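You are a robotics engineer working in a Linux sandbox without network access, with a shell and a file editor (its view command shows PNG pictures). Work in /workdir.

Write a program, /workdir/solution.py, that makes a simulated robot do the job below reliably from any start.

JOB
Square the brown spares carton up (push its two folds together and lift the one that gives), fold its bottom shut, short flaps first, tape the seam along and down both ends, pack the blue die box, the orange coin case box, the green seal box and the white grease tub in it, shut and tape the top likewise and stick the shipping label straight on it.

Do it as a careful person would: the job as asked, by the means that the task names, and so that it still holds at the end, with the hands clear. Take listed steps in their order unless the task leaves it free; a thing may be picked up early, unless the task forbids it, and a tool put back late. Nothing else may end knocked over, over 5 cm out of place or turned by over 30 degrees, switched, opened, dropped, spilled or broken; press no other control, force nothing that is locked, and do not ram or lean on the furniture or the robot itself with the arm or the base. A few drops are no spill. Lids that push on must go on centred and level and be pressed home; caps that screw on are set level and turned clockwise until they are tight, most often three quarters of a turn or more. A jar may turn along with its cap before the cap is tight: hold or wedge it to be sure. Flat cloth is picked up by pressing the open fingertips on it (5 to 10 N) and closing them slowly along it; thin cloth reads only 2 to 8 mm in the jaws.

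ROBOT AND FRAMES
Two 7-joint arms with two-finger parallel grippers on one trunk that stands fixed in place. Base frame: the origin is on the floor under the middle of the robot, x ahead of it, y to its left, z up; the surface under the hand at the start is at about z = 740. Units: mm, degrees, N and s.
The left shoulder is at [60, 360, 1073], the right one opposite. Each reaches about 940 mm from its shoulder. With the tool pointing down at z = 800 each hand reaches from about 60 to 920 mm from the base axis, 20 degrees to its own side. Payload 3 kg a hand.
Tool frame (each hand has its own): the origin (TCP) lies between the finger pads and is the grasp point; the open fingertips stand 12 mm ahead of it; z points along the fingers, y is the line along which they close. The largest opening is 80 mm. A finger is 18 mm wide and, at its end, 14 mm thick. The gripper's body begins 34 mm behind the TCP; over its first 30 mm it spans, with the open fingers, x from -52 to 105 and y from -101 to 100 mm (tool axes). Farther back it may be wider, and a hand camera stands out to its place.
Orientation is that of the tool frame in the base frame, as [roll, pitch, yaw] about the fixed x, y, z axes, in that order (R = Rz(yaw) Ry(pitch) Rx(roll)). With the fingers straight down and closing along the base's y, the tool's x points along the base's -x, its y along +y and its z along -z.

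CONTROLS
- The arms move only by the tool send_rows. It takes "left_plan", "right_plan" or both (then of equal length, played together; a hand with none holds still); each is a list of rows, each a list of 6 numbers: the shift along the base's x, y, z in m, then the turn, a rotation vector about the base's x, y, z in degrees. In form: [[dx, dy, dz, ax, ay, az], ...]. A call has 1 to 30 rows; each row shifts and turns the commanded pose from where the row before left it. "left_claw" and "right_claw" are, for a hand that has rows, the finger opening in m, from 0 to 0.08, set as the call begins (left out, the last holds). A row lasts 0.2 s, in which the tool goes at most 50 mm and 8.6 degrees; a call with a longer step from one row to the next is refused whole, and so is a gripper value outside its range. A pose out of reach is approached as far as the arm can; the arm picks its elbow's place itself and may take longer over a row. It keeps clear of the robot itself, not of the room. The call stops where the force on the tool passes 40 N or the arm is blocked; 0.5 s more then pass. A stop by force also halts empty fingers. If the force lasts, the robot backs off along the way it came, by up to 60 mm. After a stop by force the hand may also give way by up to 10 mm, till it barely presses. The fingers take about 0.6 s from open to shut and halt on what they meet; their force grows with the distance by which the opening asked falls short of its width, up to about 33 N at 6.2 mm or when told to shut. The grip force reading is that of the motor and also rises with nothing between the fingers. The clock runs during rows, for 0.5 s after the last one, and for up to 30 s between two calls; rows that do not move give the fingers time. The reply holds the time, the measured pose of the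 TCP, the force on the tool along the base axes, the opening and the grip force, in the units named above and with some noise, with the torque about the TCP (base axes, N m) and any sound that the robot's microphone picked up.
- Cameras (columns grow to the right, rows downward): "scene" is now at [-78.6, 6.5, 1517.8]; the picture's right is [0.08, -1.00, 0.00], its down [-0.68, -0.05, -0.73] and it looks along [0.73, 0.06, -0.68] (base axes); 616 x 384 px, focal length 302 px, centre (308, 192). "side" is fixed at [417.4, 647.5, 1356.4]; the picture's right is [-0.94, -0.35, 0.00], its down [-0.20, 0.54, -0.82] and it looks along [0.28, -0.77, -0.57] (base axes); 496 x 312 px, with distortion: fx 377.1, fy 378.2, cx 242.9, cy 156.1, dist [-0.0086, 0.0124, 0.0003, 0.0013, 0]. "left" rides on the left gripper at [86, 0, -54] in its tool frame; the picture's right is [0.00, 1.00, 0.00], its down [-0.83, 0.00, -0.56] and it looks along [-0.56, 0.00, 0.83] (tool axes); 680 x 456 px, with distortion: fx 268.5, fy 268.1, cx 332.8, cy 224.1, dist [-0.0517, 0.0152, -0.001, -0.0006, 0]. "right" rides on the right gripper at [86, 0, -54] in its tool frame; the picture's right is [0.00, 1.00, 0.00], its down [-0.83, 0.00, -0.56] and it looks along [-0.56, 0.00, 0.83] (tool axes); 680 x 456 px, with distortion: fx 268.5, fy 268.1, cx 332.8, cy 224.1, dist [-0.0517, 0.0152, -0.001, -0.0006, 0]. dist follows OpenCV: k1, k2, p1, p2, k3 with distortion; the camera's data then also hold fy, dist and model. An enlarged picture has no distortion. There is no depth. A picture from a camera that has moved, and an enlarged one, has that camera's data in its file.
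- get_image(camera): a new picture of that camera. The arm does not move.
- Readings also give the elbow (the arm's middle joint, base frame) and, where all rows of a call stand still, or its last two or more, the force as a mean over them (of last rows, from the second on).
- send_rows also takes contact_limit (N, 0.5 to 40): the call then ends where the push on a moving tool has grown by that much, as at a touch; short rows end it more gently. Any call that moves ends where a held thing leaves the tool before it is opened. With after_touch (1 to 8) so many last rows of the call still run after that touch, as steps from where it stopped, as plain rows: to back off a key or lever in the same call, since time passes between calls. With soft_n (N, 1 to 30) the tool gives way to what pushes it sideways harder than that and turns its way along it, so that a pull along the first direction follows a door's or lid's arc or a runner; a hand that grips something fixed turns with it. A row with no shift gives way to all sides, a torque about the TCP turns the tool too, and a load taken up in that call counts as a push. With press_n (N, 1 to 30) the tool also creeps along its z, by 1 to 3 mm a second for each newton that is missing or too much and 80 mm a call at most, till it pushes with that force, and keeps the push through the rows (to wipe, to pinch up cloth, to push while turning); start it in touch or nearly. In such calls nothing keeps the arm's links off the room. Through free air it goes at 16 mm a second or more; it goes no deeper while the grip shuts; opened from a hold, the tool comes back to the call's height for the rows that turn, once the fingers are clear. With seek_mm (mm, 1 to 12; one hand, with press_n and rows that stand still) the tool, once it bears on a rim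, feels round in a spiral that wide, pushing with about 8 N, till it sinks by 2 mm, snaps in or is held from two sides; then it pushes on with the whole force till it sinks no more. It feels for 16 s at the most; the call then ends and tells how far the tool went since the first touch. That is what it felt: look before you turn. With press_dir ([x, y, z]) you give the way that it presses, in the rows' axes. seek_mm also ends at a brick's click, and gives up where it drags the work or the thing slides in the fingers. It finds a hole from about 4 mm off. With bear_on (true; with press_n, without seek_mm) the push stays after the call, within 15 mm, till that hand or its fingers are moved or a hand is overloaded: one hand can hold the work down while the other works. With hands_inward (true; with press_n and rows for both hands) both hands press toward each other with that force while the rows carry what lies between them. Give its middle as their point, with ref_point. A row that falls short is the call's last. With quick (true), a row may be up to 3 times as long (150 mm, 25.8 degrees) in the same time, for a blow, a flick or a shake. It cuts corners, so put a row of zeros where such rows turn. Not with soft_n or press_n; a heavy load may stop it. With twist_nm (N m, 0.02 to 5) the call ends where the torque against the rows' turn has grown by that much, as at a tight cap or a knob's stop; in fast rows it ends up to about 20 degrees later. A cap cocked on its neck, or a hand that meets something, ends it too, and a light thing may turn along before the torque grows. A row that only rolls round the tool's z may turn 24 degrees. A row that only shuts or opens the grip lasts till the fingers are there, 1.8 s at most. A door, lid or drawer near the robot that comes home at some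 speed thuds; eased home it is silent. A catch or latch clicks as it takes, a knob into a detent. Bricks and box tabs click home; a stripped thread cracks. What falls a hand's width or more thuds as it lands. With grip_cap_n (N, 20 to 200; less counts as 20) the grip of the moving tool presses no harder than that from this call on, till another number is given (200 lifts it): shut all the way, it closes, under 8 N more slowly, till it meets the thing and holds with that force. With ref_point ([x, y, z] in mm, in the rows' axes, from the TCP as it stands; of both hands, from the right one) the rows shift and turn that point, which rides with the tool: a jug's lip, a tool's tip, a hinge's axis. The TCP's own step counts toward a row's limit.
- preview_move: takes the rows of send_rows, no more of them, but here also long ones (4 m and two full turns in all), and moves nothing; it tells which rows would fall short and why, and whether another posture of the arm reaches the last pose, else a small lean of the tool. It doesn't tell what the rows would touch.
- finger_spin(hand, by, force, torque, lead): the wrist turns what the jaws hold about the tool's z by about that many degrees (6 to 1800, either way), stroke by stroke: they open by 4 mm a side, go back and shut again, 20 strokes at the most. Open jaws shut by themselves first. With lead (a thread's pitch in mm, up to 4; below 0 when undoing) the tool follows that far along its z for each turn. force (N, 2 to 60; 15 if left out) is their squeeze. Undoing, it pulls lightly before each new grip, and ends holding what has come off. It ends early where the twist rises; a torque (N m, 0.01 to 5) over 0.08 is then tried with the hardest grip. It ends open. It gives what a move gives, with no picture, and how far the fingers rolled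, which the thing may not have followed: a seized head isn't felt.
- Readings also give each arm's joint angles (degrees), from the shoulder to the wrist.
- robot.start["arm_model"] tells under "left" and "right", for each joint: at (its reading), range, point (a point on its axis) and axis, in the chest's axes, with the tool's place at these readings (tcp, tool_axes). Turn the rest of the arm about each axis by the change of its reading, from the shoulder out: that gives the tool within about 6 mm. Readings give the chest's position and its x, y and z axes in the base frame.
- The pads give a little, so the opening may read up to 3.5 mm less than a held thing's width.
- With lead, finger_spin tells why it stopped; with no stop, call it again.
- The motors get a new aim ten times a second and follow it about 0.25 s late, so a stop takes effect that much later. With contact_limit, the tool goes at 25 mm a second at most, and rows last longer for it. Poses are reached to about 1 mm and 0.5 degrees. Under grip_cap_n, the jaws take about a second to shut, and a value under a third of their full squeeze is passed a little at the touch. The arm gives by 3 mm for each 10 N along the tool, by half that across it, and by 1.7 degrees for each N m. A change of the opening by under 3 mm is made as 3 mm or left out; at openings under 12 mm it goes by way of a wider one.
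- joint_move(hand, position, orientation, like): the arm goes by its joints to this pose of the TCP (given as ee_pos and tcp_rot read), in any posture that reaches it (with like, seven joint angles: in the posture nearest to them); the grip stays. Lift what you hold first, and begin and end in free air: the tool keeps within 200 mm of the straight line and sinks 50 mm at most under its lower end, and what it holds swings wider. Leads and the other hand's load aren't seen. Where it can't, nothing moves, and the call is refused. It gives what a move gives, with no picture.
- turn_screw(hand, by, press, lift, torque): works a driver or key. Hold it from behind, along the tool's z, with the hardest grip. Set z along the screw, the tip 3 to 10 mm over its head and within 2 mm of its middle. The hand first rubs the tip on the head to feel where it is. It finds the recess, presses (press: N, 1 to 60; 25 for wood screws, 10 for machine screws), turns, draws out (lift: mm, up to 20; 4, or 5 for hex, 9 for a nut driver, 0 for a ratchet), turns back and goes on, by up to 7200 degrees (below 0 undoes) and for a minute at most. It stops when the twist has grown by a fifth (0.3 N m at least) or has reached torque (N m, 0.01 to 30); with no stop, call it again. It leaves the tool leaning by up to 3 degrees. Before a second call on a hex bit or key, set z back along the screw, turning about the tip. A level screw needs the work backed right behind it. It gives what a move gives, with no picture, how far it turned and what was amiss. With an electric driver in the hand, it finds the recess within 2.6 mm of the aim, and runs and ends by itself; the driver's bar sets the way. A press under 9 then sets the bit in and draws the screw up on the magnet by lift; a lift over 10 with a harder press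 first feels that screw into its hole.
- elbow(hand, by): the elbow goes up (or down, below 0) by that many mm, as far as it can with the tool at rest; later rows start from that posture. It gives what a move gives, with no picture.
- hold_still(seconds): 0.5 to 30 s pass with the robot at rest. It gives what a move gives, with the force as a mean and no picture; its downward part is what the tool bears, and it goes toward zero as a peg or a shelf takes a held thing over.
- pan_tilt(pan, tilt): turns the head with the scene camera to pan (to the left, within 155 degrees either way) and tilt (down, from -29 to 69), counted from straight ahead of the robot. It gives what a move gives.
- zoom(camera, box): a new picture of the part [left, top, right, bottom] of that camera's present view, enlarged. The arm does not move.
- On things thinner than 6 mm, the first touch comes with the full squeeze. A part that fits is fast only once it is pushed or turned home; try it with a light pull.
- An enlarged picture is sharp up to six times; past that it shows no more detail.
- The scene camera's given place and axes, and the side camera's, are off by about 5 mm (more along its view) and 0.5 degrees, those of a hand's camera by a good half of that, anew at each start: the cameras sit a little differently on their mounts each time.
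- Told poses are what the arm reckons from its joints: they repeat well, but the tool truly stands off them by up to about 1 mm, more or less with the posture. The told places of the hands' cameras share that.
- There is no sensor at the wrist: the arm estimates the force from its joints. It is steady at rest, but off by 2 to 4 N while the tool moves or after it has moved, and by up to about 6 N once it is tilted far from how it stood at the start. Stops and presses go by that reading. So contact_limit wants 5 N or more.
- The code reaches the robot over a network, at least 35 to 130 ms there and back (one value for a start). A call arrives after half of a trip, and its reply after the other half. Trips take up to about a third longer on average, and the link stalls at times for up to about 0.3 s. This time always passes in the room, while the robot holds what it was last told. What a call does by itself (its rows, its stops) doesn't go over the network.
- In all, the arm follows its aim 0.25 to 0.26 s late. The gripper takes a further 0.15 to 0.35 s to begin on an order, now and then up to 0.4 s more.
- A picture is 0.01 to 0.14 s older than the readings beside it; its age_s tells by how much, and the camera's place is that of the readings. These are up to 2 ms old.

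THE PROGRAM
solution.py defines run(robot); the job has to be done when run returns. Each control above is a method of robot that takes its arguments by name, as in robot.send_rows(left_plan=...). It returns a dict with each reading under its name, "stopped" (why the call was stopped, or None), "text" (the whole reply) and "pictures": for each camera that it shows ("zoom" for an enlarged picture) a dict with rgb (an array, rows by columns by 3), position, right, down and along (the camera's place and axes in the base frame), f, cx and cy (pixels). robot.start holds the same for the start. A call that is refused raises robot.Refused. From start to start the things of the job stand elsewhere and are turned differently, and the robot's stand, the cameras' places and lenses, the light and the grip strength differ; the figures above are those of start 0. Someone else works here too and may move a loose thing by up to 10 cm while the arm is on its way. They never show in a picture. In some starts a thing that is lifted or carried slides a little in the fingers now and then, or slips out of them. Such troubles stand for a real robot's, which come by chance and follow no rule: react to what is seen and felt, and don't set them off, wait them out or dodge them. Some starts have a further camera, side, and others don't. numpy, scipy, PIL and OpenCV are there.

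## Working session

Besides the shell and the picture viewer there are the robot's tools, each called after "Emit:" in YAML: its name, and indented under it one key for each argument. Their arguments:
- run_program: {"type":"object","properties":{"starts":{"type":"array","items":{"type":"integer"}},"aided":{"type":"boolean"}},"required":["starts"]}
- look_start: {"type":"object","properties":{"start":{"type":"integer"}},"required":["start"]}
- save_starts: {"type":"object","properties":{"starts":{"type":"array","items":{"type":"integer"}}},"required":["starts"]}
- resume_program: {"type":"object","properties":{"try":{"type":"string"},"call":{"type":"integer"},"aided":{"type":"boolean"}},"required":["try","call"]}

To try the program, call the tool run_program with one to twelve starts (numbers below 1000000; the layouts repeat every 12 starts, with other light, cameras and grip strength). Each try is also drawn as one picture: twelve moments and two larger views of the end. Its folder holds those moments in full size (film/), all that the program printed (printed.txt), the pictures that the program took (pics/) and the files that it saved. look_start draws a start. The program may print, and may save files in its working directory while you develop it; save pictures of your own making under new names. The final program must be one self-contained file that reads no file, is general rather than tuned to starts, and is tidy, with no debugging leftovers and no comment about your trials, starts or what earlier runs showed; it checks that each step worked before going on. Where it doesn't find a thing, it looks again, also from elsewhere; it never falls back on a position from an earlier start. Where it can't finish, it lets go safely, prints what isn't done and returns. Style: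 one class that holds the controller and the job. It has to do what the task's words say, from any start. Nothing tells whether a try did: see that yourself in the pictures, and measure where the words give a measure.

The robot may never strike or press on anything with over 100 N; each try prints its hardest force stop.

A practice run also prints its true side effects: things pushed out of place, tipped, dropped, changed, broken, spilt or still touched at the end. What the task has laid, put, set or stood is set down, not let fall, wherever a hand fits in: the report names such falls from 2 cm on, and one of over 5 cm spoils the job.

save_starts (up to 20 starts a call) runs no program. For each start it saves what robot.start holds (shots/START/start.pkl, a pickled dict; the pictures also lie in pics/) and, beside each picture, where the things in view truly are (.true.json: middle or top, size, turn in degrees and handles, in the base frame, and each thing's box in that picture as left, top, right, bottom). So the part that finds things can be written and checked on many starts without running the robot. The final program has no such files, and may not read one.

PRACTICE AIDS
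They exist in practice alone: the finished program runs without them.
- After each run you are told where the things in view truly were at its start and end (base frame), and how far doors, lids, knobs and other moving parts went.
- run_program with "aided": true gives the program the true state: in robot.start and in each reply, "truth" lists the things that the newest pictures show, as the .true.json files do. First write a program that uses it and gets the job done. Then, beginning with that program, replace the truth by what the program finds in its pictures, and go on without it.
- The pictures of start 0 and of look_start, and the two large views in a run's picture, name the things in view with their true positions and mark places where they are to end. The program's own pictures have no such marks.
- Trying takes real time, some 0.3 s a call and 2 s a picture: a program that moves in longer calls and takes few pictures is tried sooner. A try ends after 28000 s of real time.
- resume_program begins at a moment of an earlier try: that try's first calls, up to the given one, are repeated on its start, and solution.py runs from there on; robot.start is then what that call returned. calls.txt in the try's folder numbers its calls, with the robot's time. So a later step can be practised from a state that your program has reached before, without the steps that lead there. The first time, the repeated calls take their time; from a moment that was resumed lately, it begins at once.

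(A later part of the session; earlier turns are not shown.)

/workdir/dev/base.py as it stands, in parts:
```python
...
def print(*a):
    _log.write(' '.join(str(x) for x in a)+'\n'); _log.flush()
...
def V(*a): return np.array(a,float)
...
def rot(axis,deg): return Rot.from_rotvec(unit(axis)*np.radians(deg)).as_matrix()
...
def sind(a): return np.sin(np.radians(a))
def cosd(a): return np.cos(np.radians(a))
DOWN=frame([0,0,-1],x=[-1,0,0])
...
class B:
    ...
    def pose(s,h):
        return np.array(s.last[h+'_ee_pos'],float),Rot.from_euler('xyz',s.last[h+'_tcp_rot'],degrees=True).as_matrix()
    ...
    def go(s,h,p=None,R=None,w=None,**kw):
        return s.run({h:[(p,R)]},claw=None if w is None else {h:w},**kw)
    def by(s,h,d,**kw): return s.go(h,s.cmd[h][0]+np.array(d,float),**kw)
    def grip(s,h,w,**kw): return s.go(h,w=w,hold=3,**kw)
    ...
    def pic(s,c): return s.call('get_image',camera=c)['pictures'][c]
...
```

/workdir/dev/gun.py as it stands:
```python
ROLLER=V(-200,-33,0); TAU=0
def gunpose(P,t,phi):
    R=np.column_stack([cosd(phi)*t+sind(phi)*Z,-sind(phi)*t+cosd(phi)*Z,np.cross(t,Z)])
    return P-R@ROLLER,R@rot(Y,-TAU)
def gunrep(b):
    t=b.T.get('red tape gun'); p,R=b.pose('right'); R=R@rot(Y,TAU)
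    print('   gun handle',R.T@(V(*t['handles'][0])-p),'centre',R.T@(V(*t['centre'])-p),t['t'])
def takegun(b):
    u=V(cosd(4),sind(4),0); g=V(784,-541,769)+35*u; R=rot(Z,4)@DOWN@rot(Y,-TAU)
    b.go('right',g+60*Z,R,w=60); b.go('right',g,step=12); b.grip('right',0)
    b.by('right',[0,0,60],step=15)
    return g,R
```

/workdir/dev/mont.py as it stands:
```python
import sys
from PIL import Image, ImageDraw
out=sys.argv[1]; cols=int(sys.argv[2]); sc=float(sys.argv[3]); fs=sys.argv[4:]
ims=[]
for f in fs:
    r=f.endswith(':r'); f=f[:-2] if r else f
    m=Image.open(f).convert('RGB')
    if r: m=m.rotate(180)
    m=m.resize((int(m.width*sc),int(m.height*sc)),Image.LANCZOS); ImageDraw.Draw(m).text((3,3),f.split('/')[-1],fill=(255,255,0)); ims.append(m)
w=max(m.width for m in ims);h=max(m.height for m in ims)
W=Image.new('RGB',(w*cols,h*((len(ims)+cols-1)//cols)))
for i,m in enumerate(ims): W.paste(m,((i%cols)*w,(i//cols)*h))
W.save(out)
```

Emit:
resume_program:
  try: "034_start0"
  call: 161
  aided: true

```text
start 0: the program ran to its end; ended at 308 s after 4 calls; force stops 0; side effects: sp carton back bottom is still touched; sp carton front bottom is still touched; picture: runs/036_start0/film.png
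truly, at the start (base frame, mm): brown spares carton middle [731.0, -161.0, 742.0], turned -105.0 degrees; blue die box middle [618.0, 131.0, 760.0], turned -73.0 degrees; brown spares carton inside top [688.0, -149.0, 818.0], turned -105.0 degrees; orange coin case box middle [624.0, 32.0, 757.0], turned -41.0 degrees; green seal box middle [724.0, 100.0, 752.0], turned -23.0 degrees; white grease tub middle [645.0, 223.0, 759.0], turned 169.0 degrees; shipping label middle [839.0, 260.0, 815.0], turned -95.0 degrees; brown spares carton back bottom flap middle [607.0, -283.0, 751.0], turned to 0.0 degrees (shut 90.0, open 0.0); brown spares carton back wall middle [693.0, -306.0, 751.0], turned to 178.0 degrees (shut 90.0, open 0.0); brown spares carton right bottom flap middle [602.0, -318.0, 744.0], turned to -0.0 degrees (shut 90.0, open 0.0); brown spares carton front bottom flap middle [645.0, -138.0, 742.0], turned to 0.0 degrees (shut 90.0, open 0.0); brown spares carton left bottom flap middle [658.0, -105.0, 748.0], turned to 0.0 degrees (shut 90.0, open 0.0); brown spares carton left wall middle [740.0, -127.0, 748.0], turned to 2.0 degrees (shut 90.0, open 0.0); brown spares carton back top flap middle [779.0, -328.0, 751.0], turned to 0.0 degrees (shut 90.0, open 0.0); brown spares carton front top flap middle [817.0, -183.0, 742.0], turned to 0.0 degrees (shut 90.0, open 0.0); brown spares carton left top flap middle [822.0, -148.0, 748.0], turned to 0.0 degrees (shut 90.0, open 0.0)
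truly, at the end (base frame, mm): brown spares carton middle [653.0, -142.0, 866.0], turned -12.0 degrees; blue die box middle [619.0, 419.0, 760.0], turned 0.0 degrees; orange coin case box middle [719.0, 419.0, 757.0], turned 0.0 degrees; green seal box middle [819.0, 419.0, 752.0], turned -1.0 degrees; white grease tub middle [645.0, 223.0, 759.0], turned 169.0 degrees; shipping label middle [904.0, 316.0, 815.0], turned -169.0 degrees; brown spares carton left bottom flap middle [600.0, -53.0, 913.0], turned to 89.8 degrees (shut 90.0, open 0.0); brown spares carton left wall middle [563.0, -44.0, 866.0], turned to 87.4 degrees (shut 90.0, open 0.0); brown spares carton front bottom flap middle [661.0, -105.0, 917.0], turned to 89.8 degrees (shut 90.0, open 0.0); brown spares carton back bottom flap middle [684.0, -31.0, 917.0], turned to 90.1 degrees (shut 90.0, open 0.0); brown spares carton back wall middle [692.0, 7.0, 866.0], turned to 92.6 degrees (shut 90.0, open 0.0); brown spares carton left top flap middle [563.0, -44.0, 781.0], turned to 0.0 degrees (shut 90.0, open 0.0); brown spares carton right bottom flap middle [745.0, -82.0, 913.0], turned to 89.8 degrees (shut 90.0, open 0.0); brown spares carton right wall middle [782.0, -91.0, 866.0], turned to 87.4 degrees (shut 90.0, open 0.0); brown spares carton back top flap middle [692.0, 5.0, 778.0], turned to 2.0 degrees (shut 90.0, open 0.0); brown spares carton right top flap middle [782.0, -92.0, 782.0], turned to -0.0 degrees (shut 90.0, open 0.0)
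truly, parts that move: brown spares carton back bottom flap turns from 90 (shut) to 0 (open) degrees: 0 at the start, 0 to 90.1 on the way, 90.1 at the end; brown spares carton back wall turns from 90 (shut) to 0 (open) degrees: 178 at the start, 92.6 to 178 on the way, 92.6 at the end; brown spares carton right bottom flap turns from 90 (shut) to 0 (open) degrees: -0 at the start, -0 to 89.8 on the way, 89.8 at the end; brown spares carton front bottom flap turns from 90 (shut) to 0 (open) degrees: 0 at the start, 0 to 89.8 on the way, 89.8 at the end; brown spares carton left bottom flap turns from 90 (shut) to 0 (open) degrees: 0 at the start, 0 to 89.8 on the way, 89.8 at the end; brown spares carton left wall turns from 90 (shut) to 0 (open) degrees: 2 at the start, 2 to 87.4 on the way, 87.4 at the end; brown spares carton back top flap turns from 90 (shut) to 0 (open) degrees: 0 at the start, 0 to 2.1 on the way, 2 at the end; brown spares carton front top flap turns from 90 (shut) to 0 (open) degrees: 0 at the start, 0 to 1.7 on the way, 1.7 at the end
```

```bash
cd /workdir; ./dev/pr 400 | grep -v -e '^left_' -e chest | cut -c1-200; python3 dev/mont.py /tmp/m.png 2 0.8 runs/036*/pics/*right.png
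```

```text
#0 r [ 847.8 -105.7 1180.6] e[0. 0. 0.] a0.0 F[0.2 1.8 2.9] w0.0
time: 305.1
right_ee_pos: [847.8, -105.7, 1180.6]
right_tcp_rot: [122.9, -90.0, 135.6]
right_ft_force: [0.2, 1.8, 2.9]
right_moment: [-0.18, 0.11, 0.32]
right_grip_width: 0.0
right_grasp_force: 25.4
right_joint angles: [-11.3, 46.6, 30.1, 64.6, 76.2, 62.8, 72.2]
right_elbow: [341.1, -374.0, 1238.0]
right joints allow a turn about the tool's z of: [40.0, -280.0]
head pan, tilt: [4.4, 42.8]
stops so far: 5, the hardest at 59 N
   carton [653.0, -142.0, 866.0] yaw -12.0 tilt 90 1 | bbf=90 fbf=90 lbf=90 rbf=90 btf=2 ftf=2 lw=87 rw=87
None
#3 r [ 837.3 -103.9 1046.6] e[ 0.3 -0.2  1.2] a0.3 F[-2.   1.8  3.1] w0.0
time: 308.2
right_ee_pos: [837.3, -103.9, 1046.6]
right_tcp_rot: [69.9, -90.0, -171.6]
right_ft_force: [-2.0, 1.8, 3.1]
right_mean force: [-1.96, 1.78, 2.96]
right_moment: [-0.28, 0.17, 0.0]
right_grip_width: 0.0
right_grasp_force: 25.7
right_joint angles: [-12.8, 53.2, 30.6, 71.4, 78.7, 62.1, 58.3]
right_elbow: [358.0, -385.1, 1205.1]
right joints allow a turn about the tool's z of: [60.0, -270.0]
head pan, tilt: [4.4, 42.8]
stops so far: 5, the hardest at 59 N
```

View /tmp/m.png

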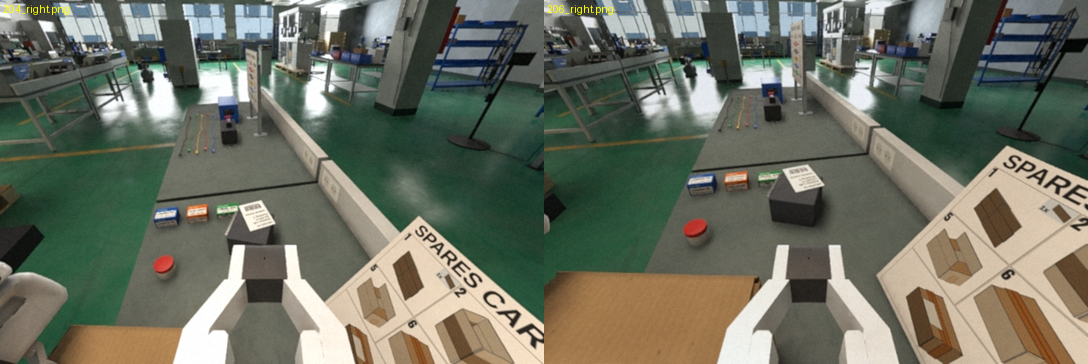

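```bash
cd /workdir; ls runs/036*/film; sed -n '149,165p' runs/036*/calls.txt | tr '\n' ';'; F=(runs/036*/film/*.png); python3 dev/mont.py /tmp/m.png 3 0.9 ${F[@]:0:12:2}
```

```text
00_283s.png
01_283s.png
02_298s.png
03_298s.png
04_298s.png
05_298s.png
06_305s.png
07_305s.png
08_305s.png
09_305s.png
10_308s.png
11_308s.png
149 282.6 s get_image;150 285.4 s send_rows;151 287.4 s send_rows;152 288.9 s send_rows;153 291.0 s send_rows;154 292.3 s send_rows;155 294.0 s send_rows;156 294.1 s get_image;157 297.0 s send_rows;158 297.8 s send_rows;159 301.3 s send_rows;160 301.4 s get_image;161 305.1 s send_rows;162 305.2 s get_image;163 305.2 s get_image;164 308.2 s send_rows;165 308.2 s get_image;bash: F[@]: 12:2: arithmetic syntax error in expression (error token is ":2")
```

View /tmp/m.png

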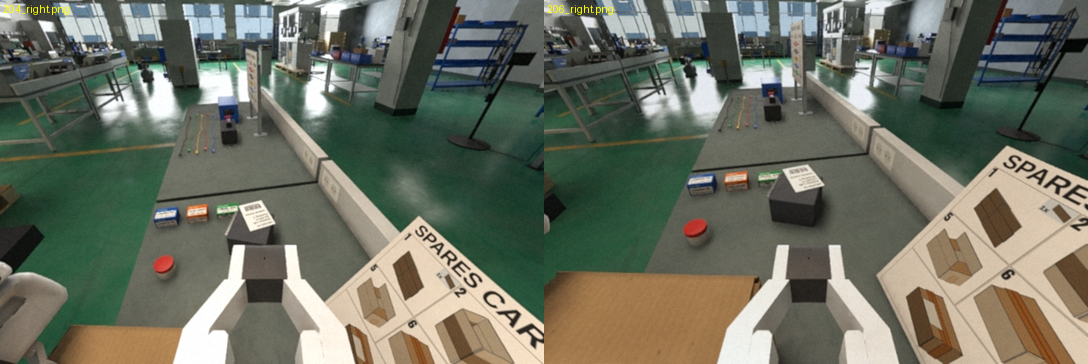

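```bash
cd /workdir; rm /tmp/m.png; python3 dev/mont.py /tmp/m.png 3 0.8 runs/036*/film/{00,02,06}*.png runs/035*/film/{00,01,02}*.png
```

```text
(no output)
```

View /tmp/m.png

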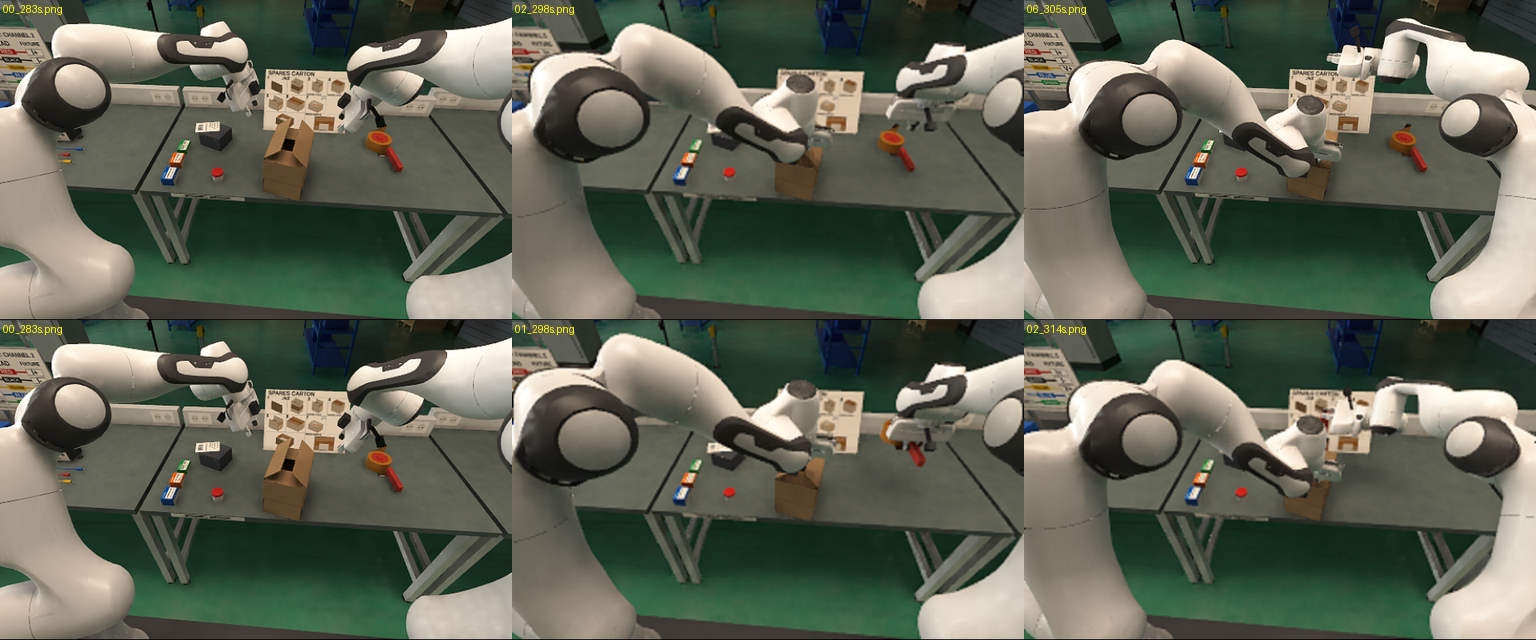

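```bash
cd /workdir/dev; cat > e3.py <<'E'
def run(robot):
    b=B(robot); b.quiet=True
    b.run({'left':[(V(450,480,1050),DOWN)],'right':[(V(500,-650,1050),DOWN)]})
    t=V(cosd(168),sind(168),0)
    for k in range(3):
        b.pic('scene'); g=b.T['red tape gun']; print('gun',g['centre'],g['yaw'],g['tilt'],g['handles'])
        if g['centre'][2]>790 or g['tilt']>15 or g['centre'][2]<700: break
        u=V(cosd(g['yaw']),sind(g['yaw']),0); P=V(*g['handles'][0])+35*u; R=rot(Z,g['yaw'])@DOWN
        b.go('right',P+80*Z,R,w=60); b.go('right',P,step=12); b.grip('right',0)
        for n,(p,Q) in enumerate([(P+60*Z,R),(V(700,-450,1000),DOWN),gunpose(V(810,-250,980),t,90),gunpose(V(810,-250,860),t,90),gunpose(V(810,-250,930),t,90),gunpose(V(680,-220,930),t,50),(V(700,-450,1000),DOWN),(P+60*Z,R),(P,R)]):
            d=b.go('right',p,Q,step=15 if n in(0,3,8) else 45)
            if b.last['right_grip_width']<15 or d['stopped']: print('LOST at',n,b.pose('right')[0],b.last['right_grip_width']); b.pic('scene'); break
            if n in(0,2,5,7): b.pic('scene'); gunrep(b)
        b.grip('right',60); b.by('right',Z*80); b.go('right',V(500,-650,1050),DOWN)
    for name in ('blue die box','orange coin case box','green seal box','white grease tub'):
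      for k in range(2):
        b.pic('scene'); g=b.T[name]; P=V(*g['centre'][:2],757); yaw=(g['yaw']+90)%180-90 if 'tub' not in name else 0; R=rot(Z,yaw)@DOWN; print(name,g['centre'],g['yaw'],g['tilt'])
        if np.hypot(P[0]-60,P[1]-360)>790: break
        b.go('left',P+Z*110,R,w=76); b.go('left',P,step=15); b.grip('left',0,grip_cap_n=20)
        for n,p in enumerate([P+Z*110,V(650,420,900),V(650,100,960),P+Z*110,P]):
            d=b.go('left',p,step=20 if n in(0,4) else 45)
            if b.last['left_grip_width']<15 or d['stopped']: print('LOST at',n,b.pose('left')[0],b.last['left_grip_width']); break
            if n in(0,3): b.pic('left'); print('    ',R.T@(V(*b.T[name]['centre'])-b.pose('left')[0]),b.T[name]['tilt'],b.last['left_ft_force'])
        b.grip('left',76); b.by('left',Z*110); b.go('left',V(450,480,1050),DOWN)
E
./mk gun.py e3.py
```

```text
(no output)
```

Emit:
run_program:
  starts: [0,2,3,5,7,8]
  aided: true

```text
start 0: the program crashed; ended at 3 s after 2 calls; force stops 0; side effects: none; picture: runs/037_start0/film.png
truly, at the start (base frame, mm): brown spares carton middle [731.0, -161.0, 742.0], turned -105.0 degrees; blue die box middle [618.0, 131.0, 760.0], turned -73.0 degrees; brown spares carton inside top [688.0, -149.0, 818.0], turned -105.0 degrees; orange coin case box middle [624.0, 32.0, 757.0], turned -41.0 degrees; green seal box middle [724.0, 100.0, 752.0], turned -23.0 degrees; white grease tub middle [645.0, 223.0, 759.0], turned 169.0 degrees; shipping label middle [839.0, 260.0, 815.0], turned -95.0 degrees; brown spares carton back bottom flap middle [607.0, -283.0, 751.0], turned to 0.0 degrees (shut 90.0, open 0.0); brown spares carton back wall middle [693.0, -306.0, 751.0], turned to 178.0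 degrees (shut 90.0, open 0.0); brown spares carton right bottom flap middle [602.0, -318.0, 744.0], turned to -0.0 degrees (shut 90.0, open 0.0); brown spares carton front bottom flap middle [645.0, -138.0, 742.0], turned to 0.0 degrees (shut 90.0, open 0.0); brown spares carton left bottom flap middle [658.0, -105.0, 748.0], turned to 0.0 degrees (shut 90.0, open 0.0); brown spares carton left wall middle [740.0, -127.0, 748.0], turned to 2.0 degrees (shut 90.0, open 0.0); brown spares carton back top flap middle [779.0, -328.0, 751.0], turned to 0.0 degrees (shut 90.0, open 0.0); brown spares carton front top flap middle [817.0, -183.0, 742.0], turned to 0.0 degrees (shut 90.0, open 0.0); brown spares carton left top flap middle [822.0, -148.0, 748.0], turned to 0.0 degrees (shut 90.0, open 0.0)
truly, at the end (base frame, mm): brown spares carton middle [731.0, -161.0, 742.0], turned -105.0 degrees; blue die box middle [618.0, 131.0, 760.0], turned -73.0 degrees; brown spares carton inside top [688.0, -149.0, 818.0], turned -105.0 degrees; orange coin case box middle [624.0, 32.0, 757.0], turned -41.0 degrees; green seal box middle [724.0, 100.0, 752.0], turned -23.0 degrees; white grease tub middle [645.0, 223.0, 759.0], turned 169.0 degrees; shipping label middle [839.0, 260.0, 815.0], turned -95.0 degrees
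truly, parts that move: brown spares carton back bottom flap turns from 90 (shut) to 0 (open) degrees: 0 at the start, 0 to 0 on the way, 0 at the end; brown spares carton back wall turns from 90 (shut) to 0 (open) degrees: 178 at the start, 178 to 178 on the way, 178 at the end; brown spares carton right bottom flap turns from 90 (shut) to 0 (open) degrees: -0 at the start, -0 to -0 on the way, -0 at the end; brown spares carton front bottom flap turns from 90 (shut) to 0 (open) degrees: 0 at the start, 0 to 0 on the way, 0 at the end; brown spares carton left bottom flap turns from 90 (shut) to 0 (open) degrees: 0 at the start, 0 to 0 on the way, 0 at the end; brown spares carton left wall turns from 90 (shut) to 0 (open) degrees: 2 at the start, 2 to 2 on the way, 2 at the end; brown spares carton back top flap turns from 90 (shut) to 0 (open) degrees: 0 at the start, 0 to 0 on the way, 0 at the end; brown spares carton front top flap turns from 90 (shut) to 0 (open) degrees: 0 at the start, 0 to 0 on the way, 0 at the end
Traceback (most recent call last):
  File "solution.py", line 127, in run
    b.pic('scene'); g=b.T['red tape gun']; print('gun',g['centre'],g['yaw'],g['tilt'],g['handles'])
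                      ~~~^^^^^^^^^^^^^^^^
KeyError: 'red tape gun'

start 2: the program crashed; ended at 2 s after 2 calls; force stops 0; side effects: none; picture: runs/037_start2/film.png
truly, at the start (base frame, mm): brown spares carton middle [744.0, -262.0, 742.0], turned -77.0 degrees; blue die box middle [649.0, 120.0, 760.0], turned 111.0 degrees; brown spares carton inside top [701.0, -272.0, 818.0], turned -77.0 degrees; orange coin case box middle [741.0, 237.0, 757.0], turned 103.0 degrees; green seal box middle [744.0, -63.0, 752.0], turned -52.0 degrees; white grease tub middle [729.0, 45.0, 759.0], turned -98.0 degrees; shipping label middle [870.0, 94.0, 815.0], turned -67.0 degrees; brown spares carton left bottom flap middle [654.0, -247.0, 748.0], turned to 0.0 degrees (shut 90.0, open 0.0); brown spares carton front bottom flap middle [658.0, -282.0, 742.0], turned to 0.0 degrees (shut 90.0, open 0.0); brown spares carton back bottom flap middle [691.0, -428.0, 751.0], turned to 0.0 degrees (shut 90.0, open 0.0); brown spares carton left wall middle [737.0, -228.0, 748.0], turned to 2.0 degrees (shut 90.0, open 0.0); label feeder middle [894.0, 105.0, 777.0], turned -67.0 degrees; brown spares carton back wall middle [778.0, -408.0, 751.0], turned to 178.0 degrees (shut 90.0, open 0.0); brown spares carton left top flap middle [820.0, -209.0, 748.0], turned to 0.0 degrees (shut 90.0, open 0.0); brown spares carton front top flap middle [831.0, -243.0, 742.0], turned to 0.0 degrees (shut 90.0, open 0.0)
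truly, at the end (base frame, mm): brown spares carton middle [744.0, -262.0, 742.0], turned -77.0 degrees; blue die box middle [649.0, 120.0, 760.0], turned 111.0 degrees; brown spares carton inside top [701.0, -272.0, 818.0], turned -77.0 degrees; orange coin case box middle [741.0, 237.0, 757.0], turned 103.0 degrees; green seal box middle [744.0, -63.0, 752.0], turned -52.0 degrees; white grease tub middle [729.0, 45.0, 759.0], turned -98.0 degrees; shipping label middle [870.0, 94.0, 815.0], turned -67.0 degrees; brown spares carton right bottom flap middle [702.0, -461.0, 744.0], turned to -0.0 degrees (shut 90.0, open 0.0); brown spares carton back bottom flap middle [691.0, -428.0, 751.0], turned to 0.0 degrees (shut 90.0, open 0.0)
truly, parts that move: brown spares carton left bottom flap turns from 90 (shut) to 0 (open) degrees: 0 at the start, 0 to 0 on the way, 0 at the end; brown spares carton front bottom flap turns from 90 (shut) to 0 (open) degrees: 0 at the start, 0 to 0 on the way, 0 at the end; brown spares carton back bottom flap turns from 90 (shut) to 0 (open) degrees: 0 at the start, 0 to 0 on the way, 0 at the end; brown spares carton left wall turns from 90 (shut) to 0 (open) degrees: 2 at the start, 2 to 2 on the way, 2 at the end; brown spares carton back wall turns from 90 (shut) to 0 (open) degrees: 178 at the start, 178 to 178 on the way, 178 at the end; brown spares carton left top flap turns from 90 (shut) to 0 (open) degrees: 0 at the start, 0 to 0 on the way, 0 at the end; brown spares carton front top flap turns from 90 (shut) to 0 (open) degrees: 0 at the start, 0 to 0 on the way, 0 at the end; brown spares carton right bottom flap turns from 90 (shut) to 0 (open) degrees: -0 at the start, -0 to -0 on the way, -0 at the end
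Traceback (most recent call last):
  File "solution.py", line 127, in run
    b.pic('scene'); g=b.T['red tape gun']; print('gun',g['centre'],g['yaw'],g['tilt'],g['handles'])
                      ~~~^^^^^^^^^^^^^^^^
KeyError: 'red tape gun'

start 3: the program crashed; ended at 3 s after 2 calls; force stops 0; side effects: none; picture: runs/037_start3/film.png
truly, at the start (base frame, mm): brown spares carton middle [774.0, -256.0, 742.0], turned -112.0 degrees; blue die box middle [672.0, 71.0, 760.0], turned 82.0 degrees; brown spares carton inside top [732.0, -240.0, 818.0], turned -112.0 degrees; orange coin case box middle [763.0, 204.0, 757.0], turned -12.0 degrees; green seal box middle [591.0, 237.0, 752.0], turned 98.0 degrees; white grease tub middle [649.0, -78.0, 759.0], turned 80.0 degrees; shipping label middle [856.0, -19.0, 815.0], turned -70.0 degrees; brown spares carton back bottom flap middle [636.0, -363.0, 751.0], turned to 0.0 degrees (shut 90.0, open 0.0); label feeder middle [880.0, -10.0, 777.0], turned -70.0 degrees; brown spares carton front bottom flap middle [691.0, -223.0, 742.0], turned to 0.0 degrees (shut 90.0, open 0.0); brown spares carton right bottom flap middle [627.0, -397.0, 744.0], turned to -0.0 degrees (shut 90.0, open 0.0); brown spares carton left bottom flap middle [708.0, -192.0, 748.0], turned to 0.0 degrees (shut 90.0, open 0.0); brown spares carton back wall middle [719.0, -395.0, 751.0], turned to 178.0 degrees (shut 90.0, open 0.0)
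truly, at the end (base frame, mm): brown spares carton middle [774.0, -256.0, 742.0], turned -112.0 degrees; blue die box middle [672.0, 71.0, 760.0], turned 82.0 degrees; brown spares carton inside top [732.0, -240.0, 818.0], turned -112.0 degrees; orange coin case box middle [763.0, 204.0, 757.0], turned -12.0 degrees; green seal box middle [591.0, 237.0, 752.0], turned 98.0 degrees; white grease tub middle [649.0, -78.0, 759.0], turned 80.0 degrees; shipping label middle [856.0, -19.0, 815.0], turned -70.0 degrees; brown spares carton right bottom flap middle [627.0, -397.0, 744.0], turned to -0.0 degrees (shut 90.0, open 0.0); brown spares carton right wall middle [706.0, -428.0, 744.0], turned to 2.0 degrees (shut 90.0, open 0.0); brown spares carton back bottom flap middle [636.0, -363.0, 751.0], turned to 0.0 degrees (shut 90.0, open 0.0); brown spares carton back wall middle [719.0, -395.0, 751.0], turned to 178.0 degrees (shut 90.0, open 0.0)
truly, parts that move: brown spares carton back bottom flap turns from 90 (shut) to 0 (open) degrees: 0 at the start, 0 to 0 on the way, 0 at the end; brown spares carton front bottom flap turns from 90 (shut) to 0 (open) degrees: 0 at the start, 0 to 0 on the way, 0 at the end; brown spares carton right bottom flap turns from 90 (shut) to 0 (open) degrees: -0 at the start, -0 to -0 on the way, -0 at the end; brown spares carton left bottom flap turns from 90 (shut) to 0 (open) degrees: 0 at the start, 0 to 0 on the way, 0 at the end; brown spares carton back wall turns from 90 (shut) to 0 (open) degrees: 178 at the start, 178 to 178 on the way, 178 at the end; brown spares carton right wall turns from 90 (shut) to 0 (open) degrees: 2 at the start, 2 to 2 on the way, 2 at the end
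Traceback (most recent call last):
  File "solution.py", line 127, in run
    b.pic('scene'); g=b.T['red tape gun']; print('gun',g['centre'],g['yaw'],g['tilt'],g['handles'])
                      ~~~^^^^^^^^^^^^^^^^
KeyError: 'red tape gun'

start 5: the program ran to its end; ended at 245 s after 146 calls; force stops 0; side effects: none; picture: runs/037_start5/film.png
truly, at the start (base frame, mm): blue die box middle [637.0, -22.0, 760.0], turned 30.0 degrees; brown spares carton inside top [643.0, -273.0, 818.0], turned -91.0 degrees; orange coin case box middle [785.0, 179.0, 757.0], turned -136.0 degrees; green seal box middle [742.0, 63.0, 752.0], turned 88.0 degrees; white grease tub middle [761.0, -83.0, 759.0], turned -122.0 degrees; shipping label middle [873.0, -28.0, 815.0], turned -108.0 degrees; brown spares carton front bottom flap middle [599.0, -272.0, 742.0], turned to 0.0 degrees (shut 90.0, open 0.0); brown spares carton left bottom flap middle [603.0, -237.0, 748.0], turned to 0.0 degrees (shut 90.0, open 0.0); brown spares carton back bottom flap middle [597.0, -422.0, 751.0], turned to 0.0 degrees (shut 90.0, open 0.0); brown spares carton left wall middle [688.0, -238.0, 748.0], turned to 2.0 degrees (shut 90.0, open 0.0); brown spares carton back wall middle [686.0, -423.0, 751.0], turned to 178.0 degrees (shut 90.0, open 0.0); brown spares carton right wall middle [685.0, -458.0, 744.0], turned to 2.0 degrees (shut 90.0, open 0.0); brown spares carton left top flap middle [773.0, -239.0, 748.0], turned to 0.0 degrees (shut 90.0, open 0.0); brown spares carton front top flap middle [776.0, -274.0, 742.0], turned to 0.0 degrees (shut 90.0, open 0.0); brown spares carton back top flap middle [775.0, -424.0, 751.0], turned to 0.0 degrees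 (shut 90.0, open 0.0)
truly, at the end (base frame, mm): blue die box middle [636.0, -23.0, 760.0], turned 30.0 degrees; brown spares carton inside top [643.0, -273.0, 818.0], turned -91.0 degrees; orange coin case box middle [786.0, 178.0, 757.0], turned -136.0 degrees; green seal box middle [743.0, 65.0, 752.0], turned 88.0 degrees; white grease tub middle [761.0, -83.0, 759.0], turned -122.0 degrees; shipping label middle [873.0, -28.0, 815.0], turned -108.0 degrees; brown spares carton right bottom flap middle [600.0, -457.0, 744.0], turned to -0.0 degrees (shut 90.0, open 0.0); red tape gun middle [735.0, -608.0, 769.0], turned 11.0 degrees; brown spares carton back bottom flap middle [597.0, -422.0, 751.0], turned to 0.0 degrees (shut 90.0, open 0.0); brown spares carton right wall middle [685.0, -458.0, 744.0], turned to 2.0 degrees (shut 90.0, open 0.0); brown spares carton back wall middle [686.0, -423.0, 751.0], turned to 178.0 degrees (shut 90.0, open 0.0)
truly, parts that move: brown spares carton front bottom flap turns from 90 (shut) to 0 (open) degrees: 0 at the start, 0 to 0 on the way, 0 at the end; brown spares carton left bottom flap turns from 90 (shut) to 0 (open) degrees: 0 at the start, 0 to 0 on the way, 0 at the end; brown spares carton back bottom flap turns from 90 (shut) to 0 (open) degrees: 0 at the start, 0 to 0 on the way, 0 at the end; brown spares carton left wall turns from 90 (shut) to 0 (open) degrees: 2 at the start, 2 to 2 on the way, 2 at the end; brown spares carton back wall turns from 90 (shut) to 0 (open) degrees: 178 at the start, 178 to 178 on the way, 178 at the end; brown spares carton right wall turns from 90 (shut) to 0 (open) degrees: 2 at the start, 2 to 2 on the way, 2 at the end; brown spares carton left top flap turns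 from 90 (shut) to 0 (open) degrees: 0 at the start, 0 to 0 on the way, 0 at the end; brown spares carton front top flap turns from 90 (shut) to 0 (open) degrees: 0 at the start, 0 to 0 on the way, 0 at the end

start 7: the program ran to its end; ended at 298 s after 173 calls; force stops 0; side effects: none; picture: runs/037_start7/film.png
truly, at the start (base frame, mm): brown spares carton middle [697.0, -229.0, 742.0], turned -100.0 degrees; blue die box middle [628.0, -48.0, 760.0], turned -16.0 degrees; brown spares carton inside top [654.0, -221.0, 818.0], turned -100.0 degrees; orange coin case box middle [638.0, 75.0, 757.0], turned -170.0 degrees; green seal box middle [721.0, 201.0, 752.0], turned 88.0 degrees; white grease tub middle [757.0, 55.0, 759.0], turned 48.0 degrees; shipping label middle [855.0, 32.0, 815.0], turned -87.0 degrees; brown spares carton back bottom flap middle [583.0, -361.0, 751.0], turned to 0.0 degrees (shut 90.0, open 0.0); brown spares carton front bottom flap middle [610.0, -214.0, 742.0], turned to 0.0 degrees (shut 90.0, open 0.0); brown spares carton right bottom flap middle [581.0, -396.0, 744.0], turned to -0.0 degrees (shut 90.0, open 0.0); brown spares carton back wall middle [671.0, -377.0, 751.0], turned to 178.0 degrees (shut 90.0, open 0.0); brown spares carton left bottom flap middle [620.0, -180.0, 748.0], turned to 0.0 degrees (shut 90.0, open 0.0); brown spares carton right wall middle [665.0, -412.0, 744.0], turned to 2.0 degrees (shut 90.0, open 0.0); brown spares carton left wall middle [704.0, -195.0, 748.0], turned to 2.0 degrees (shut 90.0, open 0.0); brown spares carton back top flap middle [758.0, -393.0, 751.0], turned to 0.0 degrees (shut 90.0, open 0.0); brown spares carton right top flap middle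 [748.0, -427.0, 744.0], turned to -0.0 degrees (shut 90.0, open 0.0)
truly, at the end (base frame, mm): brown spares carton middle [697.0, -229.0, 742.0], turned -100.0 degrees; blue die box middle [628.0, -50.0, 760.0], turned -16.0 degrees; brown spares carton inside top [654.0, -221.0, 818.0], turned -100.0 degrees; orange coin case box middle [640.0, 73.0, 757.0], turned -170.0 degrees; green seal box middle [721.0, 200.0, 752.0], turned 88.0 degrees; white grease tub middle [757.0, 49.0, 759.0], turned 47.0 degrees; shipping label middle [855.0, 32.0, 815.0], turned -87.0 degrees; brown spares carton right bottom flap middle [581.0, -396.0, 744.0], turned to -0.0 degrees (shut 90.0, open 0.0); red tape gun middle [775.0, -597.0, 769.0], turned 16.0 degrees; brown spares carton right wall middle [665.0, -412.0, 744.0], turned to 2.0 degrees (shut 90.0, open 0.0); brown spares carton back bottom flap middle [583.0, -361.0, 751.0], turned to 0.0 degrees (shut 90.0, open 0.0); brown spares carton back wall middle [671.0, -377.0, 751.0], turned to 178.0 degrees (shut 90.0, open 0.0); brown spares carton right top flap middle [748.0, -427.0, 744.0], turned to -0.0 degrees (shut 90.0, open 0.0)
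truly, parts that move: brown spares carton back bottom flap turns from 90 (shut) to 0 (open) degrees: 0 at the start, 0 to 0 on the way, 0 at the end; brown spares carton front bottom flap turns from 90 (shut) to 0 (open) degrees: 0 at the start, 0 to 0 on the way, 0 at the end; brown spares carton right bottom flap turns from 90 (shut) to 0 (open) degrees: -0 at the start, -0 to -0 on the way, -0 at the end; brown spares carton back wall turns from 90 (shut) to 0 (open) degrees: 178 at the start, 178 to 178 on the way, 178 at the end; brown spares carton left bottom flap turns from 90 (shut) to 0 (open) degrees: 0 at the start, 0 to 0 on the way, 0 at the end; brown spares carton right wall turns from 90 (shut) to 0 (open) degrees: 2 at the start, 2 to 2 on the way, 2 at the end; brown spares carton left wall turns from 90 (shut) to 0 (open) degrees: 2 at the start, 2 to 2 on the way, 2 at the end; brown spares carton back top flap turns from 90 (shut) to 0 (open) degrees: 0 at the start, 0 to 0 on the way, 0 at the end

start 8: the program ran to its end; ended at 252 s after 146 calls; force stops 0; side effects: none; picture: runs/037_start8/film.png
truly, at the start (base frame, mm): brown spares carton middle [696.0, -210.0, 742.0], turned -94.0 degrees; blue die box middle [684.0, -40.0, 760.0], turned -161.0 degrees; brown spares carton inside top [651.0, -207.0, 818.0], turned -94.0 degrees; orange coin case box middle [696.0, 220.0, 757.0], turned 128.0 degrees; green seal box middle [714.0, 88.0, 752.0], turned 151.0 degrees; white grease tub middle [877.0, -55.0, 759.0], turned -67.0 degrees; shipping label middle [838.0, 151.0, 815.0], turned -87.0 degrees; brown spares carton back bottom flap middle [597.0, -354.0, 751.0], turned to 0.0 degrees (shut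 90.0, open 0.0); brown spares carton right bottom flap middle [598.0, -389.0, 744.0], turned to -0.0 degrees (shut 90.0, open 0.0); brown spares carton back wall middle [685.0, -360.0, 751.0], turned to 178.0 degrees (shut 90.0, open 0.0); brown spares carton right wall middle [683.0, -395.0, 744.0], turned to 2.0 degrees (shut 90.0, open 0.0); brown spares carton front bottom flap middle [607.0, -204.0, 742.0], turned to 0.0 degrees (shut 90.0, open 0.0); brown spares carton left bottom flap middle [614.0, -169.0, 748.0], turned to 0.0 degrees (shut 90.0, open 0.0); brown spares carton back top flap middle [774.0, -366.0, 751.0], turned to 0.0 degrees (shut 90.0, open 0.0); brown spares carton left wall middle [698.0, -175.0, 748.0], turned to 2.0 degrees (shut 90.0, open 0.0); label feeder middle [864.0, 152.0, 777.0], turned -87.0 degrees
truly, at the end (base frame, mm): brown spares carton middle [696.0, -210.0, 742.0], turned -94.0 degrees; blue die box middle [684.0, -40.0, 760.0], turned -161.0 degrees; brown spares carton inside top [651.0, -207.0, 818.0], turned -94.0 degrees; orange coin case box middle [694.0, 220.0, 757.0], turned 128.0 degrees; green seal box middle [714.0, 85.0, 752.0], turned 151.0 degrees; white grease tub middle [877.0, -55.0, 759.0], turned -67.0 degrees; shipping label middle [838.0, 151.0, 815.0], turned -87.0 degrees; red tape gun middle [762.0, -562.0, 769.0], turned -4.0 degrees; brown spares carton right bottom flap middle [598.0, -389.0, 744.0], turned to -0.0 degrees (shut 90.0, open 0.0); brown spares carton back bottom flap middle [597.0, -354.0, 751.0], turned to 0.0 degrees (shut 90.0, open 0.0); brown spares carton right wall middle [683.0, -395.0, 744.0], turned to 2.0 degrees (shut 90.0, open 0.0)
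truly, parts that move: brown spares carton back bottom flap turns from 90 (shut) to 0 (open) degrees: 0 at the start, 0 to 0 on the way, 0 at the end; brown spares carton right bottom flap turns from 90 (shut) to 0 (open) degrees: -0 at the start, -0 to -0 on the way, -0 at the end; brown spares carton back wall turns from 90 (shut) to 0 (open) degrees: 178 at the start, 178 to 178 on the way, 178 at the end; brown spares carton right wall turns from 90 (shut) to 0 (open) degrees: 2 at the start, 2 to 2 on the way, 2 at the end; brown spares carton front bottom flap turns from 90 (shut) to 0 (open) degrees: 0 at the start, 0 to 0 on the way, 0 at the end; brown spares carton left bottom flap turns from 90 (shut) to 0 (open) degrees: 0 at the start, 0 to 0 on the way, 0 at the end; brown spares carton back top flap turns from 90 (shut) to 0 (open) degrees: 0 at the start, 0 to 0 on the way, 0 at the end; brown spares carton left wall turns from 90 (shut) to 0 (open) degrees: 2 at the start, 2 to 2 on the way, 2 at the end
```

```bash
cd /workdir; for d in $(ls -d runs/*/ | tail -6); do echo == $d; ./dev/pr 400 $d | awk '/^   gun handle/{printf "%s", substr($0,14,19); next} /^     \[/{printf "%s", $0; next} {printf "\n%s", $0}' | cut -c1-200; echo; done
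```

```text
== runs/037_start0/

== runs/037_start2/

== runs/037_start3/

== runs/037_start5/

gun [736.0, -606.0, 769.0] 11.0 0 [[647.0, -641.0, 769.0]] [34.2  0.1  0. ] c [33.8 -0.1  0.1] c [34.  -0.7 -1.1] c [34.   0.4  0.5] c
gun [736.0, -606.0, 769.0] 11.0 0 [[647.0, -641.0, 769.0]] [34.2  0.9 -1. ] c [32.6  0.1 -2. ] c [33.4 -0.  -1.9] c [33.2  1.3 -2.3] c
gun [735.0, -606.0, 769.0] 11.0 0 [[647.0, -642.0, 769.0]] [33.4  1.2 -2.8] c [33.   0.1 -3. ] c [33.8  0.3 -3.1] c [33.5  0.5 -3.7] c
blue die box [637.0, -22.0, 760.0] 30.0 0     [ 1.7 -0.1 -3.1] 0 [0.4, 0.5, -4.7]     [ 1.8 -0.3 -2.3] 0 [0.8, 1.6, -3.2]
blue die box [636.0, -23.0, 760.0] 30.0 0     [-0.1 -0.3 -3.9] 0 [0.9, 1.8, -3.9]     [ 1.1 -0.5 -3.8] 0 [0.6, 1.3, -3.8]
orange coin case box [785.0, 179.0, 757.0] -136.0 0     [ 0.1 -0.1 -0.9] 0 [-0.6, 1.3, -3.4]     [-0.4  0.1 -0.8] 0 [-1.3, 2.0, -2.0]
orange coin case box [785.0, 178.0, 757.0] -136.0 0     [-1.2 -0.2 -1.2] 0 [0.0, 1.3, -2.9]     [-0.3  0.8 -1.3] 0 [-0.3, 2.3, -2.6]
green seal box [742.0, 63.0, 752.0] 88.0 0     [-0.4 -0.5  2.8] 0 [1.1, 1.2, -1.6]     [-0.6  0.1  3.1] 0 [-0.1, 1.8, -0.3]
green seal box [742.0, 64.0, 752.0] 88.0 0     [0.  0.  3.5] 0 [1.6, 1.0, -0.9]     [ 0.3 -0.   2.9] 0 [0.1, 1.8, -1.4]
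white grease tub [761.0, -83.0, 759.0] -122.0 0

== runs/037_start7/

gun [776.0, -595.0, 769.0] 16.0 0 [[691.0, -636.0, 769.0]] [35.4 -0.7 -0. ] c [36.   0.  -0.2] c [35.5 -0.2 -0.9] c [35.2  0.2  0. ] c
gun [775.0, -595.0, 769.0] 16.0 0 [[690.0, -637.0, 769.0]] [35.  -0.9 -0.4] c [33.7  0.1 -1.7] c [34.2 -0.1 -1.5] c [35.  -0.1 -1. ] c
gun [775.0, -595.0, 769.0] 16.0 0 [[690.0, -638.0, 769.0]] [33.3 -1.1 -2. ] c [33.5  0.3 -2.1] c [32.7  0.4 -2.5] c [33.3  0.  -3.5] c
blue die box [628.0, -48.0, 760.0] -16.0 0     [-0.6  0.1 -4.4] 0 [0.2, 1.6, -3.1]     [-1.  -0.3 -4.1] 0 [-0.5, 0.8, -2.9]
blue die box [628.0, -49.0, 760.0] -16.0 0     [-0.8 -0.7 -4.3] 0 [-1.8, 0.4, -3.9]     [-0.7 -0.3 -3.9] 0 [-0.5, 1.1, -2.1]
orange coin case box [638.0, 75.0, 757.0] -170.0 0     [-1.6 -0.1 -0.2] 0 [-1.4, 1.3, -1.3]     [-1.8 -0.4 -0.8] 0 [-1.5, 0.4, -0.2]
orange coin case box [639.0, 74.0, 757.0] -170.0 0     [-1.   0.2 -0.5] 0 [-0.7, 1.6, -0.7]     [-0.6 -0.4 -0.6] 0 [0.5, 1.9, -1.7]
green seal box [721.0, 201.0, 752.0] 88.0 0     [-0.9  0.4  3.1] 0 [-1.9, 0.5, 0.2]     [-1.  -0.1  3.3] 0 [-2.4, -0.1, 0.3]
green seal box [721.0, 201.0, 752.0] 88.0 0     [-2.1  0.6  2.4] 0 [-1.2, 1.2, -1.7]     [-1.4  0.3  2.5] 0 [-0.7, 0.7, 0.6]
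white grease tub [757.0, 55.0, 759.0] 48.0 0     [ 4.8 -0.2  7.9] 2 [-1.6, 1.1, 1.4]     [4.8 0.  8.1] 2 [-0.8, 0.9, 0.4]
white grease tub [757.0, 52.0, 759.0] 48.0 0     [ 4.2 -0.3  8. ] 3 [-1.6, 1.8, -0.2]     [4.6 0.4 8.3] 3 [-2.5, 1.9, 0.3]

== runs/037_start8/

gun [758.0, -565.0, 769.0] -4.0 0 [[663.0, -576.0, 769.0]] [35.6  1.  -1. ] c [34.3  0.6 -8. ] c [33.8 -0.1 -8.3] c [34.1  0.5 -9.2] c
gun [759.0, -564.0, 769.0] -4.0 0 [[665.0, -575.0, 769.0]] [35.   1.  -1.5] c [ 32.6  -0.7 -12.3 [ 32.5   0.1 -13.3 [ 33.1   0.7 -11. 
gun [760.0, -563.0, 769.0] -4.0 0 [[666.0, -574.0, 769.0]] [33.9  1.2 -2.8] c [ 31.1  -0.8 -13.5 [ 31.2  -0.6 -12.4 [ 31.8   1.2 -12.4
blue die box [684.0, -40.0, 760.0] -161.0 0     [-0.7  0.1 -3.8] 0 [-2.4, -0.1, -4.5]     [-0.3 -0.2 -3.2] 0 [-1.4, 1.1, -3.4]
blue die box [684.0, -40.0, 760.0] -161.0 0     [-0.4 -0.8 -3.9] 0 [-2.2, 0.6, -5.4]     [ 0.3  0.  -3.7] 0 [-2.6, 0.0, -3.4]
orange coin case box [696.0, 220.0, 757.0] 128.0 0     [ 0.4  0.2 -0.5] 0 [-1.0, -0.3, -2.4]     [ 1.1  0.7 -0.3] 0 [-2.9, -1.1, -2.1]
orange coin case box [695.0, 221.0, 757.0] 128.0 0     [ 0.3 -0.2 -0.7] 0 [-1.6, 0.9, -2.1]     [ 0.5  0.9 -0.2] 0 [-2.3, 0.7, -2.3]
green seal box [714.0, 88.0, 752.0] 151.0 0     [-1.  -0.1  4.5] 0 [-2.2, -0.3, 0.4]     [-0.3  0.5  5.1] 0 [-3.1, 0.0, 0.9]
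green seal box [714.0, 87.0, 752.0] 151.0 0     [0.  0.2 3.3] 0 [-1.5, -0.1, -0.8]     [-0.3  0.4  2.9] 0 [-0.2, 0.6, -2.5]
white grease tub [877.0, -55.0, 759.0] -67.0 0
```

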